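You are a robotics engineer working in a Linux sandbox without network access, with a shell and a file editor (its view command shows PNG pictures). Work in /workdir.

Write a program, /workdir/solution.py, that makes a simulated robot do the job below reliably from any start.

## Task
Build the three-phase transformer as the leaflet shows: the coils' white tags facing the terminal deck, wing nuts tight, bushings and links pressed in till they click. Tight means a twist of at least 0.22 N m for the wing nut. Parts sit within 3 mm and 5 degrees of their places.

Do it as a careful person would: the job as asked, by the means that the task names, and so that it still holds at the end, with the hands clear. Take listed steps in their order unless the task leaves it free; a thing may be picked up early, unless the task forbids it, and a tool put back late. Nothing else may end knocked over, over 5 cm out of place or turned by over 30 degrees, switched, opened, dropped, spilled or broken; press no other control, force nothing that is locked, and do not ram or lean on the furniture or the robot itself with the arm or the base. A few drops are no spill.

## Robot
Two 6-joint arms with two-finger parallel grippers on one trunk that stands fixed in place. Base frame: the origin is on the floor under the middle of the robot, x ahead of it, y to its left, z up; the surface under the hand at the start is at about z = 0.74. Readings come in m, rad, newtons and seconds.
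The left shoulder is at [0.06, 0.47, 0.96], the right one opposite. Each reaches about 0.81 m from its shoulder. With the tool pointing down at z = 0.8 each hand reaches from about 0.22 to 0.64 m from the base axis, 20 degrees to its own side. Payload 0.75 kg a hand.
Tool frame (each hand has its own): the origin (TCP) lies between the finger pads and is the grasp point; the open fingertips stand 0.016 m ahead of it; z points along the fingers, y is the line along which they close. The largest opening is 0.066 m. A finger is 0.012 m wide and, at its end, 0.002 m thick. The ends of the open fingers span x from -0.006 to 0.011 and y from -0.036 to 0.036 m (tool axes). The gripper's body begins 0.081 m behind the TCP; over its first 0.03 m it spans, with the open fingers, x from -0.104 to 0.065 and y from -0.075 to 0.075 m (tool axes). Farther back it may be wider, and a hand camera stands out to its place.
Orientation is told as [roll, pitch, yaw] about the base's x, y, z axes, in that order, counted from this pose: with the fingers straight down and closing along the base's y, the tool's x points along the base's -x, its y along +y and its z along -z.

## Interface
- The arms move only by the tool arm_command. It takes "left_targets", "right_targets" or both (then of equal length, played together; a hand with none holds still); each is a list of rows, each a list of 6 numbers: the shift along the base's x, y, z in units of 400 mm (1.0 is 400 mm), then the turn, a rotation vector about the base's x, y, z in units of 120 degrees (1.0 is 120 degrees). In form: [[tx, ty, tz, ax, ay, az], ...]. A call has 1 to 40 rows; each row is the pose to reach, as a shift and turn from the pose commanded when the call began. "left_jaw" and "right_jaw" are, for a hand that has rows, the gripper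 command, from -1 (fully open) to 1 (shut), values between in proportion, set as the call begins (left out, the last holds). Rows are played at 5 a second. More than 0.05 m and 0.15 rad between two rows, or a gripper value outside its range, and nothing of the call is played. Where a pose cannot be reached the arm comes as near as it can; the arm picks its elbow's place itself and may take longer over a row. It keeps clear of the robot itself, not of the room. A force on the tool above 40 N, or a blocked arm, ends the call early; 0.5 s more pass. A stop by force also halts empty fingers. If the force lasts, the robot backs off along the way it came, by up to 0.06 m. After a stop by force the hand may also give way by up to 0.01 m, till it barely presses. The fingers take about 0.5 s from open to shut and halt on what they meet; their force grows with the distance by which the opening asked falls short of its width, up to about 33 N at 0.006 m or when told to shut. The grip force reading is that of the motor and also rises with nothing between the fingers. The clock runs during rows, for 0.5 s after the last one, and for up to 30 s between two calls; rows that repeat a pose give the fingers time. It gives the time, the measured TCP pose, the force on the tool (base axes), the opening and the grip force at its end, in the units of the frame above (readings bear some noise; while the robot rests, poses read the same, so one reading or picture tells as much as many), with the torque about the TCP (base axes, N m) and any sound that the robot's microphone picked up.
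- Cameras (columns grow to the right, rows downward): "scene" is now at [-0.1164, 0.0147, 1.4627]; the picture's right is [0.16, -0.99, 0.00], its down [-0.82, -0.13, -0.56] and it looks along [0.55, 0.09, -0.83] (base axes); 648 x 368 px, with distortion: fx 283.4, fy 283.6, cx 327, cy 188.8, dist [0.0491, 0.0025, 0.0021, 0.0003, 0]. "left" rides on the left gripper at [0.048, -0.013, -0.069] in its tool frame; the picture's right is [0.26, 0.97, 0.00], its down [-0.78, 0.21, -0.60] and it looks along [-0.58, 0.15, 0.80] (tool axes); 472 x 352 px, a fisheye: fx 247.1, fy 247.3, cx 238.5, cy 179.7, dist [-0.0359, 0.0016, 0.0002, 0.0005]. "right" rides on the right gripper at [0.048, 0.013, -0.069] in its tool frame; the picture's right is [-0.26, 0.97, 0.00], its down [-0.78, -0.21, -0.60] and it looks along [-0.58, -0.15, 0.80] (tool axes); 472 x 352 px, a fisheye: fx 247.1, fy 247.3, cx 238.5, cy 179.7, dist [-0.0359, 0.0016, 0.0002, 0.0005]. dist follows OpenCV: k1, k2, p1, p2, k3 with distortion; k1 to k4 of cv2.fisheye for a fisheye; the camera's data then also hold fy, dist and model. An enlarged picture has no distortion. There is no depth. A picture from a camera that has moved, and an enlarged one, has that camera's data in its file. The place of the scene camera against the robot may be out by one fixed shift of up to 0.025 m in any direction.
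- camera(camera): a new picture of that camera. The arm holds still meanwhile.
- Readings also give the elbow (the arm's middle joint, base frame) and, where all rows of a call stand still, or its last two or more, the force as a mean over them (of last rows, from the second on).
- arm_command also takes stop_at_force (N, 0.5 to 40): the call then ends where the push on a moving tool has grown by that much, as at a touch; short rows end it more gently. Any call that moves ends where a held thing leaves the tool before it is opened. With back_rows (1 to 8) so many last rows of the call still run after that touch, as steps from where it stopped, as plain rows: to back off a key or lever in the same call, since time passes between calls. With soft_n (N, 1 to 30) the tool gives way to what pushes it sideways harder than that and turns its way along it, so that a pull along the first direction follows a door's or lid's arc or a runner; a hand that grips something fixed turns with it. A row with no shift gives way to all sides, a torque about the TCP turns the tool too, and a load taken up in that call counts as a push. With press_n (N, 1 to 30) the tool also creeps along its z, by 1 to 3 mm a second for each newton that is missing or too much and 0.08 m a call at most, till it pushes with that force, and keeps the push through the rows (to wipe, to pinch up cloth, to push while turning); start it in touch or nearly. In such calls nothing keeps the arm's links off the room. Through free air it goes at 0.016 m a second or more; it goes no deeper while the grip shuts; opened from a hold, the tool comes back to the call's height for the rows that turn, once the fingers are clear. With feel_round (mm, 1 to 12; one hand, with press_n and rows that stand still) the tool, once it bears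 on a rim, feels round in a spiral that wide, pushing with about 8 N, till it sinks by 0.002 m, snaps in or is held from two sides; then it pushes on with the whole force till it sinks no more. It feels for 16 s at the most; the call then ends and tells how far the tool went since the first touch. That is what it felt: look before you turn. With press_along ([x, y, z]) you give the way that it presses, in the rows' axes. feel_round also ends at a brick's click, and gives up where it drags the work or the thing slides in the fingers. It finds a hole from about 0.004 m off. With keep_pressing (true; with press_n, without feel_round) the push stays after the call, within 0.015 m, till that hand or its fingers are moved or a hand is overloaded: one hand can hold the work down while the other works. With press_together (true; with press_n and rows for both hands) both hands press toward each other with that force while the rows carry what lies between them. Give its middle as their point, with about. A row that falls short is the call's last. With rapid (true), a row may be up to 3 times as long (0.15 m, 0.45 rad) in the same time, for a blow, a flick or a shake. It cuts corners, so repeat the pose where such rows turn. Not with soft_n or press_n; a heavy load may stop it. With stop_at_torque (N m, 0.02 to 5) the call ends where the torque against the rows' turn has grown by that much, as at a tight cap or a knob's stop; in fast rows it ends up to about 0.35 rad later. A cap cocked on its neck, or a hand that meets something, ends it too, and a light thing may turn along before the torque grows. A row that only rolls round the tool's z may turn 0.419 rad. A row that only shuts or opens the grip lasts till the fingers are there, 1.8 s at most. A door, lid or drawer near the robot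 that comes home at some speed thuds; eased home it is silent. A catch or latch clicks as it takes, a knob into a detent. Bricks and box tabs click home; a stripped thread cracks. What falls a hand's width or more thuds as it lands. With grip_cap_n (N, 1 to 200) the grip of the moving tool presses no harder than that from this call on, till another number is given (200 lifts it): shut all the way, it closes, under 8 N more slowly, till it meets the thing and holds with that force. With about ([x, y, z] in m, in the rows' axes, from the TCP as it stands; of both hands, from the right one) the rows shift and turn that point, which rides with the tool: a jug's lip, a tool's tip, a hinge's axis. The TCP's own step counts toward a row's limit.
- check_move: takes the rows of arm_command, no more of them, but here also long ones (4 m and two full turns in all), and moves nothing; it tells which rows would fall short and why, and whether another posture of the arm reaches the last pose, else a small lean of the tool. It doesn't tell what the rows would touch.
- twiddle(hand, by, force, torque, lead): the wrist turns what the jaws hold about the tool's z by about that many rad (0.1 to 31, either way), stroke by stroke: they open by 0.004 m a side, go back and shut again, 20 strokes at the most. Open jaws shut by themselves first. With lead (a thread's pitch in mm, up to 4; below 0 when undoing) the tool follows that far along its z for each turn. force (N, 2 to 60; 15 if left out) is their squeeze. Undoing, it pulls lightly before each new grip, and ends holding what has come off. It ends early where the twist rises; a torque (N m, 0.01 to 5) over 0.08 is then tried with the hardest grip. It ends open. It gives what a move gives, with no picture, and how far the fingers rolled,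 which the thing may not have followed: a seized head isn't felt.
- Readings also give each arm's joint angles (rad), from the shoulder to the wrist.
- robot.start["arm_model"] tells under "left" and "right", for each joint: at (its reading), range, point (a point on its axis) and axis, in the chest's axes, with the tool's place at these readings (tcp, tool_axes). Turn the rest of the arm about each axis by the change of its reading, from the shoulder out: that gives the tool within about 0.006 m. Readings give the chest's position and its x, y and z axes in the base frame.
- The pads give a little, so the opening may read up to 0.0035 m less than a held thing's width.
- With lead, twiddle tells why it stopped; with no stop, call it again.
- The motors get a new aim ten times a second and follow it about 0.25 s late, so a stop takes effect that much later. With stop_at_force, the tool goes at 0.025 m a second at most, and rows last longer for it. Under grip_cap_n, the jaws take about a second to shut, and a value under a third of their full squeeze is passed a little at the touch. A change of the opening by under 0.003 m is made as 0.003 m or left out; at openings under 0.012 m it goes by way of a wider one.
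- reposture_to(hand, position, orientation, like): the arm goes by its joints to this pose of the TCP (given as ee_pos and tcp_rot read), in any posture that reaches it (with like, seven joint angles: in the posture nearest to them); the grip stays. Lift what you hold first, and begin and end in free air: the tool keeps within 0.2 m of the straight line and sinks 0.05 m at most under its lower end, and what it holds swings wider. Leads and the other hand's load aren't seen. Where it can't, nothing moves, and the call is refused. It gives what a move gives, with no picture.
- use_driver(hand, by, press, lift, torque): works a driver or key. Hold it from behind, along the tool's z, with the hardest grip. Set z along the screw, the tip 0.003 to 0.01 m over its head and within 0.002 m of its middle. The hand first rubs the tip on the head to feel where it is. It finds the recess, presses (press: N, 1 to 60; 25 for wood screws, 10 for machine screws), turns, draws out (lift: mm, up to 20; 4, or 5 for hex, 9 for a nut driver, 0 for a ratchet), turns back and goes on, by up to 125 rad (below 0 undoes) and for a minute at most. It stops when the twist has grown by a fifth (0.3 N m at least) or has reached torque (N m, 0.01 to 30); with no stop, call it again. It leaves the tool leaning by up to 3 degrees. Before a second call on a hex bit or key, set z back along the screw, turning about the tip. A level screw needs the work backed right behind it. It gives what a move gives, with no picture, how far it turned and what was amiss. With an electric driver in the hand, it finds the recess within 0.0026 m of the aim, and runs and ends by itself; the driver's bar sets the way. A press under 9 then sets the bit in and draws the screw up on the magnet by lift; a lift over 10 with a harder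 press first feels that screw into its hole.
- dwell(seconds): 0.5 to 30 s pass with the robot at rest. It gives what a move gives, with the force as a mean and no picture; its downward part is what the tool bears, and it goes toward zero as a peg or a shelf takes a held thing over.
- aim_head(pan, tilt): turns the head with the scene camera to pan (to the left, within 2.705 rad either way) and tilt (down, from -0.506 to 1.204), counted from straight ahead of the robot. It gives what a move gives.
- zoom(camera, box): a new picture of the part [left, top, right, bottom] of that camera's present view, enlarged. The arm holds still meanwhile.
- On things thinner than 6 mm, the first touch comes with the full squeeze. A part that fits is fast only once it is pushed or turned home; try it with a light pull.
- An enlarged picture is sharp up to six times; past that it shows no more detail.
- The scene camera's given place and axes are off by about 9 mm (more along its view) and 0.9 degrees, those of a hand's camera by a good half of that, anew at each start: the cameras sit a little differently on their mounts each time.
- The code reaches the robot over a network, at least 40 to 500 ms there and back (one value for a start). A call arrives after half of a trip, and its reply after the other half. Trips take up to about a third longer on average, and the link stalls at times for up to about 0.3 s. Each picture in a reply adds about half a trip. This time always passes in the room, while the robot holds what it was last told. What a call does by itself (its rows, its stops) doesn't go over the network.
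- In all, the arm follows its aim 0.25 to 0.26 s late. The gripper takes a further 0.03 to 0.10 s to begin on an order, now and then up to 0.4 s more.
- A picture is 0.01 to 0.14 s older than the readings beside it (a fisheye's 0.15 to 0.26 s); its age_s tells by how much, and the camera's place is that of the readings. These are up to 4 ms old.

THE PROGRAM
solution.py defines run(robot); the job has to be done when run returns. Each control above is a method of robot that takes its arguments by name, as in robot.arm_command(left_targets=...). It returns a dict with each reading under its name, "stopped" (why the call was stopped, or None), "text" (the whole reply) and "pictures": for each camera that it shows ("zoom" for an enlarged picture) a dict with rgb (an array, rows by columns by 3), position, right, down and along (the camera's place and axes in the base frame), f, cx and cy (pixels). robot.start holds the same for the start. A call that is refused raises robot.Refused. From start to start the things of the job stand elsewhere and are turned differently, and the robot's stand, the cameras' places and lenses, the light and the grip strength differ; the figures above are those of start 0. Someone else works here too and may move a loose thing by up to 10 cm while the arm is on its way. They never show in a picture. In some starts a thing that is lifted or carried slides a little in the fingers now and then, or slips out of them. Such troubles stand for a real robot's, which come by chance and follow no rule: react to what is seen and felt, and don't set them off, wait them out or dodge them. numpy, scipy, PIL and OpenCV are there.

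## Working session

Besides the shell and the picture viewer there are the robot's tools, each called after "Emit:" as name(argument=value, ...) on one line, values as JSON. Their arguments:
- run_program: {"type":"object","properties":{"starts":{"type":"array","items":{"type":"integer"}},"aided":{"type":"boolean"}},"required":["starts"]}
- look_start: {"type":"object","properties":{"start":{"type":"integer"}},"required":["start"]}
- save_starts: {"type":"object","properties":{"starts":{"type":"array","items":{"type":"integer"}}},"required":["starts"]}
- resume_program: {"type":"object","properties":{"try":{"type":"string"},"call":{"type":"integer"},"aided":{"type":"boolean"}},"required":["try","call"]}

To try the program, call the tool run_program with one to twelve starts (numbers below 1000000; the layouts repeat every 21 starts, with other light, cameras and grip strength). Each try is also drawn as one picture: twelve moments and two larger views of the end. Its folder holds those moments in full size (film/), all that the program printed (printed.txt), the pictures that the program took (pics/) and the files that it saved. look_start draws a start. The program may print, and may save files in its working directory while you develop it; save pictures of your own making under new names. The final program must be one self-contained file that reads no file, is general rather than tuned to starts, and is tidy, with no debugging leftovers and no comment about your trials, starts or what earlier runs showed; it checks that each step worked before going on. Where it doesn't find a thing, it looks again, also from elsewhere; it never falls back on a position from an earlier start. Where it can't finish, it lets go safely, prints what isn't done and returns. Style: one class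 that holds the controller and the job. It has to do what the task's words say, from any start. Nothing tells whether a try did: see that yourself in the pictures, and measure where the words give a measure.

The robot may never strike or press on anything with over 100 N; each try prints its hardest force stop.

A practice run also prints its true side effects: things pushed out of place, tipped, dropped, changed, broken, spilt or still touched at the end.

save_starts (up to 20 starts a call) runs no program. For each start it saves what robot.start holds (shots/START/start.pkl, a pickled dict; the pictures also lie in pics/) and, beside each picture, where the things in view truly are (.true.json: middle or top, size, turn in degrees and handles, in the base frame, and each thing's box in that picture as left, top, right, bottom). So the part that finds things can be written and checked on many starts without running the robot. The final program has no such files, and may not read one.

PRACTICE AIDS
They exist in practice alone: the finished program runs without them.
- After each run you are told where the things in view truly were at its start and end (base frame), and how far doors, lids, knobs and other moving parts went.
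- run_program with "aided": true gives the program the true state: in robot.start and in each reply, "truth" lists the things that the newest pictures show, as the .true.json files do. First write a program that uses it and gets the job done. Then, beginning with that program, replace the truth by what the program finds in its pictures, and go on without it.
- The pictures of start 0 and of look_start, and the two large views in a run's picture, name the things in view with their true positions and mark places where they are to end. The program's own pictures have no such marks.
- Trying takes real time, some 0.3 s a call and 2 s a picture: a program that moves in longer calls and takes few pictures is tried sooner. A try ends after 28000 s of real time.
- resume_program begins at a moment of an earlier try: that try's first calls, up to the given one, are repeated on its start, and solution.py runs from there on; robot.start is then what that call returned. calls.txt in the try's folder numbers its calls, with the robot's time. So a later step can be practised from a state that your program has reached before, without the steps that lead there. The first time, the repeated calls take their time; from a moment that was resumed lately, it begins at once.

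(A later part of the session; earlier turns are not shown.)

Emit:
resume_program(try="012_start5", call=81)

```text
start 5: the program crashed; ended at 190 s after 1 calls; force stops 1, the hardest at 40 N; side effects: tr yoke is still touched; picture: runs/020_start5/film.png
truly, at the start (base frame, m): end ring middle [0.299, 0.331, 0.745], turned 130.0 degrees; inner coil middle [0.422, 0.01, 0.772], turned 5.0 degrees; yellow outer coil middle [0.71, 0.253, 0.768], turned 18.0 degrees; end ring middle [0.587, 0.267, 0.745], turned -119.0 degrees; inner coil middle [0.576, 0.16, 0.772], turned 54.0 degrees; green outer coil middle [0.462, 0.163, 0.768], turned -140.0 degrees; end ring middle [0.524, 0.457, 0.745], turned -20.0 degrees; inner coil middle [0.693, 0.356, 0.772], turned -63.0 degrees; red outer coil middle [0.354, -0.015, 0.768], turned 84.0 degrees; top yoke middle [0.281, -0.473, 0.75], turned 46.0 degrees; plug-in bushing middle [0.427, -0.09, 0.753], turned 56.0 degrees; plug-in bushing middle [0.412, -0.21, 0.753], turned -149.0 degrees; plug-in bushing middle [0.325, -0.125, 0.753], turned 119.0 degrees; wing nut middle [0.539, -0.415, 0.748], turned -152.0 degrees; star link middle [0.607, -0.278, 0.747], turned -109.0 degrees; wing nut middle [0.509, -0.209, 0.748], turned -34.0 degrees
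truly, at the end (base frame, m): end ring middle [0.299, 0.331, 0.745], turned 130.0 degrees; inner coil middle [0.422, 0.01, 0.772], turned 5.0 degrees; yellow outer coil middle [0.71, 0.253, 0.768], turned 18.0 degrees; end ring middle [0.587, 0.267, 0.745], turned -119.0 degrees; inner coil middle [0.576, 0.16, 0.772], turned 54.0 degrees; green outer coil middle [0.462, 0.163, 0.768], turned -140.0 degrees; end ring middle [0.524, 0.457, 0.745], turned -20.0 degrees; inner coil middle [0.693, 0.356, 0.772], turned -63.0 degrees; red outer coil middle [0.354, -0.015, 0.768], turned 84.0 degrees; top yoke middle [0.235, -0.263, 0.753], turned 51.0 degrees; plug-in bushing middle [0.427, -0.09, 0.753], turned 56.0 degrees; plug-in bushing middle [0.412, -0.21, 0.753], turned -149.0 degrees; plug-in bushing middle [0.325, -0.125, 0.753], turned 119.0 degrees; star link middle [0.607, -0.278, 0.747], turned -109.0 degrees; wing nut middle [0.509, -0.209, 0.748], turned -34.0 degrees; star link middle [0.532, -0.268, 0.747], turned -42.0 degrees
Traceback (most recent call last):
  File "solution.py", line 1592, in run
    experiment(job)
    ~~~~~~~~~~^^^^^
  File "solution.py", line 1646, in experiment
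    s.follow(a,s.line(a,at(r,0.81))); s.follow(a,s.line(a,at(r,0.756),0.008),touching=True); tell('low ')
    ~~~~~~~~^^^^^^^^^^^^^^^^^^^^^^^^
  File "solution.py", line 922, in follow
    for i, q in enumerate(path):
                ~~~~~~~~~^^^^^^
TypeError: 'NoneType' object is not iterable
```

```bash
cd /workdir && wc -l src/*.py exp/*.py tools/*.py && cat build.sh
```

```text
    24 src/consts.py
   281 src/control.py
   150 src/finding.py
    85 src/grips.py
   127 src/handling.py
    10 src/head.py
   122 src/kin.py
   115 src/models.py
   167 src/planning.py
   151 src/shapes.py
    71 src/survey.py
   188 src/vision.py
    34 exp/common.py
    36 exp/e1.py
    16 exp/e2.py
    22 exp/e3.py
    21 exp/e4.py
    24 exp/e5.py
    26 exp/e6.py
    15 exp/e7.py
    13 exp/e8.py
    18 exp/e9.py
    21 tools/_a.py
    39 tools/ba0.py
    93 tools/dev.py
    25 tools/err1.py
     7 tools/err2.py
    23 tools/err3.py
    23 tools/err3b.py
    17 tools/err4.py
    26 tools/fd1.py
    22 tools/fd2.py
    16 tools/fd3.py
    13 tools/fd4.py
     8 tools/fd5.py
    26 tools/fit1.py
    13 tools/fit2.py
    20 tools/fit3.py
    38 tools/fit4.py
    23 tools/fit5.py
    24 tools/fr1.py
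    35 tools/fr2.py
    18 tools/fr3.py
    11 tools/fr4.py
    25 tools/fr5.py
    12 tools/fr6.py
    24 tools/fr7.py
     8 tools/lg.py
     9 tools/lg2.py
    28 tools/lib.py
    33 tools/mini.py
    12 tools/mont.py
    16 tools/mp.py
    14 tools/off.py
    11 tools/ov.py
    22 tools/pl1.py
    18 tools/pl2.py
    73 tools/pm.py
    10 tools/sm.py
     8 tools/sv.py
    12 tools/sw1.py
     7 tools/tg1.py
    16 tools/vw.py
    15 tools/zm.py
  2630 total
#!/bin/bash
# build.sh [experiment file]  -> solution.py (dev build if an experiment is given)
cd /workdir
P=""; for f in head kin shapes vision models consts grips finding control survey planning handling mounting job; do [ -f src/$f.py ] && P="$P src/$f.py"; done
python - $1 $P <<'F'
import sys
a=sys.argv[1:]; exp=a.pop(0) if not a[0].startswith('src/') else None
out=''
for f in a:
    t=open(f).read().strip('\n')
    out+=('' if not out else '\n\n' if t.startswith('    ') or f.endswith(('kin.py','consts.py')) else '\n\n\n')+t
out+='\n'+(open('tools/dev.py').read()+'\n\n'+open('exp/common.py').read()+'\n\n'+open(exp).read() if exp else '\n\ndef run(robot):\n    TransformerBuilder(robot).build()\n')
compile(out,'solution.py','exec'); open('solution.py','w').write(out)
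F
```

```bash
cd /workdir && cat src/head.py src/kin.py src/consts.py src/control.py
```

```text
from functools import cache
from itertools import product
from types import SimpleNamespace

import cv2
import numpy as np
from scipy.optimize import least_squares
from scipy.spatial import ConvexHull
from scipy.spatial.transform import Rotation

# ---------------------------------------------------------------- frames

X, Y, Z = np.eye(3)
DOWN = np.diag([-1.0, 1.0, -1.0])


def turn(vector):
    return Rotation.from_rotvec(vector).as_matrix()


def turn_of(matrix):
    return Rotation.from_matrix(matrix[:3, :3]).as_rotvec()


def spin(axis, angle):
    c, s = np.cos(angle), np.sin(angle)
    i, j = (axis + 1) % 3, (axis + 2) % 3
    m = np.zeros(np.shape(angle) + (3, 3))
    m[..., axis, axis], m[..., i, i], m[..., i, j], m[..., j, i], m[..., j, j] = 1, c, -s, s, c
    return m


def pose(position=(0, 0, 0), rotation=np.eye(3)):
    m = np.zeros(max(np.shape(position)[:-1], rotation.shape[:-2]) + (4, 4))
    m[..., :3, :3], m[..., :3, 3], m[..., 3, 3] = rotation, position, 1
    return m


def inverse(m):
    return pose(-m[:3, :3].T @ m[:3, 3], m[:3, :3].T)


def apply(m, points):
    return np.asarray(points) @ m[:3, :3].T + m[:3, 3]


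def unit(v):
    return v / np.maximum(np.linalg.norm(v, axis=-1, keepdims=True), 1e-12)


def wrap(angle):
    return (angle + np.pi) % (2 * np.pi) - np.pi


def aimed(yaw, tilt):
    """Tool axes for fingers that lean by tilt from straight down toward the heading yaw."""
    return spin(2, yaw) @ spin(1, -tilt) @ DOWN


# ---------------------------------------------------------------- arms

SIDE = {"left": -1.0, "right": 1.0}
SHOULDER = {"left": np.array([0.06, 0.47, 0.96]), "right": np.array([0.06, -0.47, 0.96])}
UPPER, ELBOW_SET, FOREARM, HAND = 0.30585, 0.19595, 0.3, 0.1997
LOW = np.array([-3.054, -1.815, 0.035, -3.054, -1.833, -3.054])
HIGH = np.array([3.054, 1.222, 3.107, 3.054, 2.199, 3.054])
STIFFNESS = np.array([43.0, 265.0, 227.0, 78.0, 37.0, 10.4])
PLAY = np.array([1.0, 3.9, 0.6, 2.5, 2.5, 3.5]) * 1e-3
RUB = np.array([0.0, 0.5, 0.7, 0.0, 0.0, 0.0])


def chain(hand, q):
    """Tool pose, and a point and the direction of each joint's axis."""
    s, start = SIDE[hand], SHOULDER[hand]
    r1 = spin(2, s * q[0])
    elbow = start + r1 @ spin(1, q[1] + ELBOW_SET) @ Z * UPPER
    r3 = r1 @ spin(1, q[1] + q[2])
    wrist = elbow + r3[:, 2] * FOREARM
    r4 = r3 @ spin(2, s * q[3])
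    r6 = r4 @ spin(1, q[4]) @ spin(2, s * q[5])
    points = np.array([start, start, elbow, wrist, wrist, wrist])
    axes = np.array([s * Z, r1[:, 1], r1[:, 1], s * r3[:, 2], r4[:, 1], s * r6[:, 2]])
    return pose(wrist + r6[:, 2] * HAND, r6), points, axes


def solve_arm(hand, tools):
    """Joint angles for one tool pose or many, with the elbow up and the wrist bent forward."""
    s = SIDE[hand]
    v = tools[..., :3, 3] - tools[..., :3, 2] * HAND - SHOULDER[hand]
    far = np.linalg.norm(v, axis=-1)
    bend = np.arccos(np.clip((far ** 2 - UPPER ** 2 - FOREARM ** 2) / (2 * UPPER * FOREARM), -1, 1))
    heading = np.arctan2(v[..., 1], v[..., 0])
    lean = np.arccos(v[..., 2] / far) - np.arctan2(FOREARM * np.sin(bend), UPPER + FOREARM * np.cos(bend))
    m = np.swapaxes(spin(2, heading) @ spin(1, lean + bend), -1, -2) @ tools[..., :3, :3]
    return np.stack([s * heading, lean - ELBOW_SET, bend + ELBOW_SET, s * np.arctan2(m[..., 1, 2], m[..., 0, 2]),
                     np.arccos(np.clip(m[..., 2, 2], -1, 1)), s * np.arctan2(m[..., 2, 1], -m[..., 2, 0])], -1)


def jacobian(hand, q, point=None):
    tool, points, axes = chain(hand, q)
    return np.vstack([np.cross(axes, (tool[:3, 3] if point is None else point) - points).T, axes.T])


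def droop(hand, q, load=0.0):
    """How far the weight of the arm and its load bends each soft joint, and the play that friction leaves it."""
    tool, points, axes = chain(hand, q)
    weights = [(points[2], 2, 14.0), (points[3] + 0.08 * tool[:3, 2], 6, 5.0), (tool[:3, 3], 6, load)]
    bent = sum((np.cross(at - points, -weight * Z) * axes).sum(1) * (np.arange(6) < bearers)
               for at, bearers, weight in weights) / STIFFNESS
    return bent, PLAY + RUB * np.abs(bent)


def awkwardness(hand, tools, slack=0.0):
    """A cost for each tool pose; infinite out of reach and too near a joint's limit or a singular posture."""
    q = solve_arm(hand, tools)
    bend, wrist = q[..., 2] - ELBOW_SET, q[..., 4]
    room = (np.minimum(q - LOW, HIGH - q) * [1, 4, 1, 1, 1, 1]).min(-1)
    cost = 3 * np.maximum(0.6 - bend, 0) + 2 * np.maximum(0.5 - wrist, 0) + 2 * np.maximum(0.4 - room, 0)
    return np.where(np.minimum(np.minimum(bend, wrist) - 0.1, room) < 0.15 - slack, np.inf, cost + 0.1 * q[..., 3] ** 2)


def between(first, last, share):
    """The pose that share of the way from first to last."""
    return pose(first[:3, 3] + share * (last - first)[:3, 3],
                turn(share * turn_of(last[:3, :3] @ first[:3, :3].T)) @ first[:3, :3])


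def joint_steps(hand, first, last, stride=0.028, swing=0.11):
    """Joint angles on the straight way between two postures, so close that the tool makes short steps."""
    rates = [jacobian(hand, first + share * (last - first)) @ (last - first) for share in (0, 0.25, 0.5, 0.75, 1)]
    count = int(max(max(np.linalg.norm(r[:3]) / stride, np.linalg.norm(r[3:]) / swing) for r in rates)) + 1
    return [first + (last - first) * (i + 1) / count for i in range(count)]

ROW_UNITS = np.array([0.4] * 3 + [np.radians(120)] * 3)
WEIGHTS = {"yoke": 4.3, "inner": 1.2, "green": 2.0, "yellow": 2.0, "red": 2.0}
STAND_OFF, LIFT, HOVER = 0.045, 0.035, 0.012
RELAY_COST = 2.5
ASIDES = (0.0, 0.012, -0.012, 0.024, -0.024)
CUBE = np.array(list(product((-1, 1), repeat=3)))
COILS = ("green", "yellow", "red")
WALLS = {"ring": 0.0208, "inner": 0.0165, **dict.fromkeys(COILS, 0.0248)}
TURNED = COILS + ("ring", "inner", "bushing")
HALF_TURN = [pose(), pose(rotation=spin(2, np.pi))]
ROUND = [pose(rotation=spin(2, angle)) for angle in np.arange(24) * np.pi / 12]


def kind_of(count, paint, ups, copies):
    """How many the kit holds, the paint to seek, the ways it can lie (its own direction that is up), its symmetry."""
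    return SimpleNamespace(count=count, paint=PAINTS.index(paint), ups=ups, copies=np.array(copies))


KIT = {**{paint: kind_of(1, paint, [Z, Y, -Z], [pose()]) for paint in COILS},
       "inner": kind_of(3, "copper", [Z, Y], ROUND), "ring": kind_of(3, "tan", [Z], ROUND),
       "rest": kind_of(1, "tan", [Z], HALF_TURN), "link": kind_of(2, "blue", [Y, X, -Z], HALF_TURN),
       "bushing": kind_of(3, "white", [Y, Z], ROUND), "nut": kind_of(2, "brass", [Y, Z], HALF_TURN),
       "yoke": kind_of(1, "grey", [Z, Y], HALF_TURN)}


class TransformerBuilder:
    """Drives the two arms and builds the transformer."""

    def __init__(self, robot):
        self.robot = robot
        self.lenses = robot.start["pictures"]
        self.gains = {}
        self.scene_fix = pose()
        self.base = None
        self.fixtures = [PLATFORM]
        self.parts = []
        self.seats = seats_in_order()
        self.top = None
        self.sightings = []
        self.random = np.random.default_rng(0)
        self.arms = [SimpleNamespace(hand=hand, offsets=np.zeros(6), held=None, grip=None, mount=None, lens=None)
                     for hand in SIDE]
        self.take_readings(robot.start)
        for arm in self.arms:
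            arm.command = arm.motors - droop(arm.hand, arm.motors)[0]
            arm.lean = np.zeros(6)

    # ------------------------------------------------------------ readings

    def call(self, name, **arguments):
        reply = getattr(self.robot, name)(**arguments)
        if "left_ee_pos" in reply:
            self.take_readings(reply)
        return reply

    def take_readings(self, reply):
        for arm in self.arms:
            hand = arm.hand
            arm.motors = np.delete(reply[hand + "_joint angles"], 2)
            rotation = Rotation.from_euler("xyz", reply[hand + "_tcp_rot"]).as_matrix() @ DOWN
            self.fit_motors(arm, pose(reply[hand + "_ee_pos"], rotation), 0.0006)
            arm.opening = reply[hand + "_width"]
            arm.force, arm.torque = np.array(reply[hand + "_ft_force"]), np.array(reply[hand + "_torque"])

    @staticmethod
    def fit_motors(arm, reported, spread):
        """Refine the joint angles, known to within spread, by a reported tool pose."""
        now, rates = chain(arm.hand, arm.motors)[0], jacobian(arm.hand, arm.motors)
        weighted = rates.T @ belief(0.12, 0.03)
        arm.motors = arm.motors + np.linalg.solve(weighted @ rates + np.eye(6) / spread ** 2,
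                                                  weighted @ offset(reported, now, now[:3, 3]))

    @staticmethod
    def joints(arm):
        return arm.motors + arm.offsets

    def tool(self, arm):
        return chain(arm.hand, self.joints(arm))[0]

    # ------------------------------------------------------------ moving

    def follow(self, arm, path, efforts=None, touching=False, rest=1, **options):
        """Drive the joints through these angles, allowing for droop and friction; efforts are extra joint torques.

        Returns the reason for an early stop, or None, and the robot's words.
        """
        hand, before, commands = arm.hand, self.joints(arm), []
        load = WEIGHTS.get(arm.held.kind, 0.0) if arm.held else 0.0
        first = before
        for i, q in enumerate(path):
            bent, play = droop(hand, q, load)
            arm.lean = np.where(np.abs(q - before) > 3e-4, np.sign(q - before), arm.lean)
            pushed = 0 if efforts is None else efforts[i] / STIFFNESS
            aim, last = q - arm.offsets - bent + arm.lean * play + pushed, commands[-1] if commands else arm.command
            commands += joint_steps(hand, last, aim, 0.048, 0.14)
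            before = q
        commands += commands[-1:] * rest
        words = ""
        for i in range(0, len(commands), 40):
            origin = chain(hand, arm.command)[0]
            rows = [offset(chain(hand, c)[0], origin, origin[:3, 3]) / ROW_UNITS for c in commands[i:i + 40]]
            reply = self.call("arm_command", **{hand + "_targets": np.array(rows).tolist()}, **options)
            arm.command, words = commands[i:i + 40][-1], words + reply["text"]
            if reply["stopped"]:
                arm.command, arm.lean = arm.motors - droop(hand, self.joints(arm), load)[0], np.zeros(6)
                return reply["stopped"], words
        if not touching and efforts is None:
            bent, play = droop(hand, self.joints(arm), load)
            driven = np.abs(self.joints(arm) - first) > 0.003
            arm.command = np.where(driven & (arm.lean != 0), arm.motors - bent + arm.lean * play, arm.command)
        return None, words

    def line(self, arm, goal, stride=0.012, start=None):
        """Joint angles along the straight way to a pose; None where it leaves the arm's reach."""
        start = self.tool(arm) if start is None else start
        span = offset(goal, start, start[:3, 3])
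        count = int(max(np.linalg.norm(span[:3]) / stride, np.linalg.norm(span[3:]) / 0.1)) + 1
        tools = np.array([between(start, goal, (i + 1) / count) for i in range(count)])
        return list(solve_arm(arm.hand, tools)) if np.isfinite(awkwardness(arm.hand, tools, 0.12)).all() else None

    def glide(self, arm, goal, stride=0.012, **options):
        """Move straight to a pose; True if nothing stopped the arm."""
        path = self.line(arm, goal, stride)
        return path is not None and self.follow(arm, path, **options)[0] is None

    def set_jaws(self, arm, opening, **options):
        jaw = float(np.clip(1 - opening / 0.033, -1, 1))
        return self.call("arm_command", **{arm.hand + "_targets": [[0.0] * 6] * 2, arm.hand + "_jaw": jaw}, **options)

    # ------------------------------------------------------------ finding a way

    def things(self, without=None):
        """Every shape that stands in the room, with its pose."""
        held = [arm.held for arm in self.arms]
        parts = [p for p in self.parts if p is not without and not any(p is h for h in held)]
        return self.fixtures + [(BASE, self.base)] + [(SHAPES[p.kind], p.where) for p in parts]

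    @staticmethod
    def room(arm, q, opening, things, limit, load=None):
        """How clear the gripper, the forearm and a load's points stay of these things, and of the table."""
        points, margins = gripper_skin(arm.hand, int(np.ceil(opening / MM / 2)) * 2)
        if load is not None:
            points, margins = np.vstack([points, load]), np.r_[margins, np.full(len(load), 0.002)]
        tool, joints, _ = chain(arm.hand, q)
        points = apply(tool, points)
        above = (points[:, 2] - TABLE - margins).min()
        if above < -0.01:
            return above, above
        forearm = clearance(np.linspace(joints[2], joints[3], 12), np.full(12, 0.035), things, limit)
        return clearance(points, margins, things, forearm), above

    def route(self, arm, goal, room=0.012):
        """Joint angles to a posture, keeping that room from things except near both ends; None if none is found."""
        hand, start, things = arm.hand, self.joints(arm), self.things()
        load = apply(arm.grip, skin_of(arm.held.kind)) if arm.held else None

        def room_at(q):
            return min(self.room(arm, q, arm.opening, things, room, load))

        ends = [(chain(hand, q)[0][:3, 3], room_at(q)) for q in (start, goal)]

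        def free(first, last):
            for q in joint_steps(hand, first, last, 0.014, 0.08):
                place = chain(hand, q)[0][:3, 3]
                wanted = min(gap - 0.001 + 0.1 * np.linalg.norm(place - end) for end, gap in ends)
                if room_at(q) < min(wanted, 0.9 * room):
                    return False
            return True

        def raised(q, lift, fold, jitter=0.0):
            step = np.array([0, -lift - 0.5 * fold, fold, 0, 0, 0]) + jitter * self.random.normal(size=6)
            return np.clip(q + step, np.maximum(LOW + 0.1, [-4, -4, 0.45, -4, 0.2, -4]), HIGH - 0.1)

        ways = [(0, 0, 0), (0.1, 0, 0), (0.2, 0, 0), (0.33, 0, 0), (0.15, 0.3, 0), (0.3, 0.3, 0), (0.45, 0.1, 0)]
        ways += [(self.random.uniform(0.05, 0.5), self.random.uniform(-0.2, 0.5), 0.08) for _ in range(25)]
        exits, entries = [], []
        for way in ways:
            out, into = (raised(q, *way) if way[0] else q for q in (start, goal))
            new_exits = [out] if free(start, out) else []
            new_entries = [into] if free(into, goal) else []
            pairs = list(product(new_exits, entries)) + list(product(exits + new_exits, new_entries))
            exits, entries = exits + new_exits, entries + new_entries
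            for out, into in pairs[-6:]:
                if free(out, into):
                    legs = [(start, out), (out, into), (into, goal)]
                    return [q for a, b in legs if a is not b for q in joint_steps(hand, a, b) + [b]]
        return None

    def travel(self, arm, goal, room=0.012):
        """Go to a posture through free air; True on arrival."""
        path = self.route(arm, goal, room)
        return path is not None and self.follow(arm, path, rest=0)[0] is None

    def park(self, arm):
        goal = solve_arm(arm.hand, pose((0.22, -SIDE[arm.hand] * 0.55, 1.12), DOWN))
        if np.abs(goal - self.joints(arm)).max() < 0.15:
            return True
        if self.base is None:
            return self.follow(arm, joint_steps(arm.hand, self.joints(arm), goal))[0] is None
        return self.travel(arm, goal)

    # ------------------------------------------------------------ looking

    def scene_view(self, points):
        """An enlarged picture of these points from the head."""
        lens = self.lenses["scene"]
        box = frame_box(lens, self.scene_fix @ camera_pose(lens), points)
        picture = self.call("zoom", camera="scene", box=box.tolist())["pictures"]["zoom"]
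        if "scene" not in self.gains:
            self.gains["scene"] = table_gains(picture["rgb"])
        return make_view(picture, self.scene_fix @ camera_pose(picture), self.gains["scene"])

    def hand_view(self, arm, points):
        """An enlarged picture of these points from the hand."""
        box = frame_box(self.lenses[arm.hand], self.tool(arm) @ arm.lens, points)
        picture = self.call("zoom", camera=arm.hand, box=box.tolist())["pictures"]["zoom"]
        self.fit_motors(arm, camera_pose(picture) @ inverse(arm.mount), 0.02)
        return make_view(picture, self.tool(arm) @ arm.lens, self.gains[arm.hand])

    def blockers(self, without=None):
        """What may hide an outline: the parts, the fingers and what they hold."""
        found = [(body, where, 0.001) for body, where in self.things(without)[len(self.fixtures):]]
        for arm in self.arms:
            found.append((fingers_shape(round(arm.opening / MM)), self.tool(arm), 0.001))
            if arm.held and arm.held is not without:
                found.append((SHAPES[arm.held.kind], self.tool(arm) @ arm.grip, 0.002))
        return [entry for entry in found if entry[0] is not without]

    # ------------------------------------------------------------ calibration

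    def calibrate_lens(self, arm):
        """Find where the hand's camera truly sits, by the fingers in its picture."""
        self.follow(arm, [self.joints(arm)], rest=0)
        self.set_jaws(arm, 0.04)
        picture = self.call("zoom", camera=arm.hand, box=[118, 70, 358, 290])["pictures"]["zoom"]
        before = chain(arm.hand, arm.motors)[0]
        self.call("dwell", seconds=0.5)
        arm.mount = inverse(between(before, chain(arm.hand, arm.motors)[0], 0.5)) @ camera_pose(picture)
        self.gains[arm.hand] = table_gains(self.lenses[arm.hand]["rgb"])
        view, fingers = make_view(picture, arm.mount, self.gains[arm.hand]), shape(*finger_pieces(arm.opening))
        found = refine([view], fingers, slide(view, fingers, pose(), 0.012)[0], pose(), belief(5, 0.5), (),
                       (14, 10, 6, 4, 3, 3))
        arm.lens = inverse(found.where) @ arm.mount
        return found.score

    def sight_base(self, arm, radius):
        """Look at the base from the hand and keep the sighting for the calibration."""
        view = self.hand_view(arm, apply(self.base, BASE.corners * 1.15))
        others, where = self.blockers(BASE), self.base
        for reach in (radius, radius / 4):
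            where = slide(view, BASE, where, reach, others)[0]
        found = refine([view], BASE, where, where, belief(20, 4), others, (12, 10, 8, 6, 4, 3, 3))
        if found.score > 0.55 and found.support > 120:
            self.sightings.append((arm, arm.motors, inverse(found.where) @ self.tool(arm)))
            self.fit_offsets()
        return found

    def fit_offsets(self):
        """Fit the joints' zero errors and the base's place to all sightings."""
        guess = self.base

        def placed(x):
            return pose((*(guess[:2, 3] + x[:2]), TABLE), spin(2, x[2] + turn_of(guess)[2]))

        def misses(x):
            offsets, rows = dict(zip(SIDE, x[3:].reshape(2, 6))), []
            for arm, motors, tool_in_base in self.sightings:
                tool = chain(arm.hand, motors + offsets[arm.hand])[0]
                rows.append(offset(placed(x) @ tool_in_base, tool, tool[:3, 3]) / ([0.0006] * 3 + [0.003] * 3))
            return np.r_[np.ravel(rows), x / np.r_[0.03, 0.03, 0.1, np.tile([0.01, 0.02, 0.02, 0.06, 0.06, 0.1], 2)]]

        start = np.r_[np.zeros(3), self.arms[0].offsets, self.arms[1].offsets]
        best = least_squares(misses, start, loss="soft_l1", f_scale=2.0, x_scale=0.01).x
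        self.base = placed(best)
        for arm, offsets in zip(self.arms, best[3:].reshape(2, 6)):
            arm.offsets = offsets

    def outlooks(self, arm, count):
        """Postures, as unlike as may be, from which the hand's camera sees the base."""
        side, things, found = SIDE[arm.hand], self.things(), []
        for _ in range(1500):
            heading, tilt, roll, distance = self.random.uniform((-0.5, -0.1, -0.5, 0.18), (1.7, 1.1, 0.5, 0.3))
            rotation = spin(2, side * heading) @ spin(1, -tilt) @ spin(0, roll) @ DOWN
            sight = rotation @ arm.lens[:3, :3] @ unit(np.r_[self.random.uniform((-0.35, -0.4), (0.35, 0.0)), 1])
            tool = pose(apply(self.base, (-0.04, 0, 0.05)) - distance * sight - rotation @ arm.lens[:3, 3], rotation)
            q = solve_arm(arm.hand, tool)
            if awkwardness(arm.hand, tool) < 1.0 and min(self.room(arm, q, WIDEST, things, 0.04)) > 0.035:
                found.append(q)
        found = np.array(found)
        chosen = [found[np.argmin(np.linalg.norm(found - found.mean(0), axis=1))]]
        while len(chosen) < count:
            chosen.append(found[np.argmax(np.linalg.norm(found[:, None] - np.array(chosen), axis=2).min(1))])
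        return chosen[:1] + sorted(chosen[1:], key=lambda q: q[3])

    def calibrate_arm(self, arm):
        """Look at the base with the wrist in many postures."""
        self.set_jaws(arm, WIDEST)
        for q in self.outlooks(arm, 8):
            if self.travel(arm, q, 0.035):
                self.sight_base(arm, 0.012 if self.sighted(arm) > 1 else 0.035)
        return self.sighted(arm) >= 4

    def sighted(self, arm):
        return sum(entry[0] is arm for entry in self.sightings)
```

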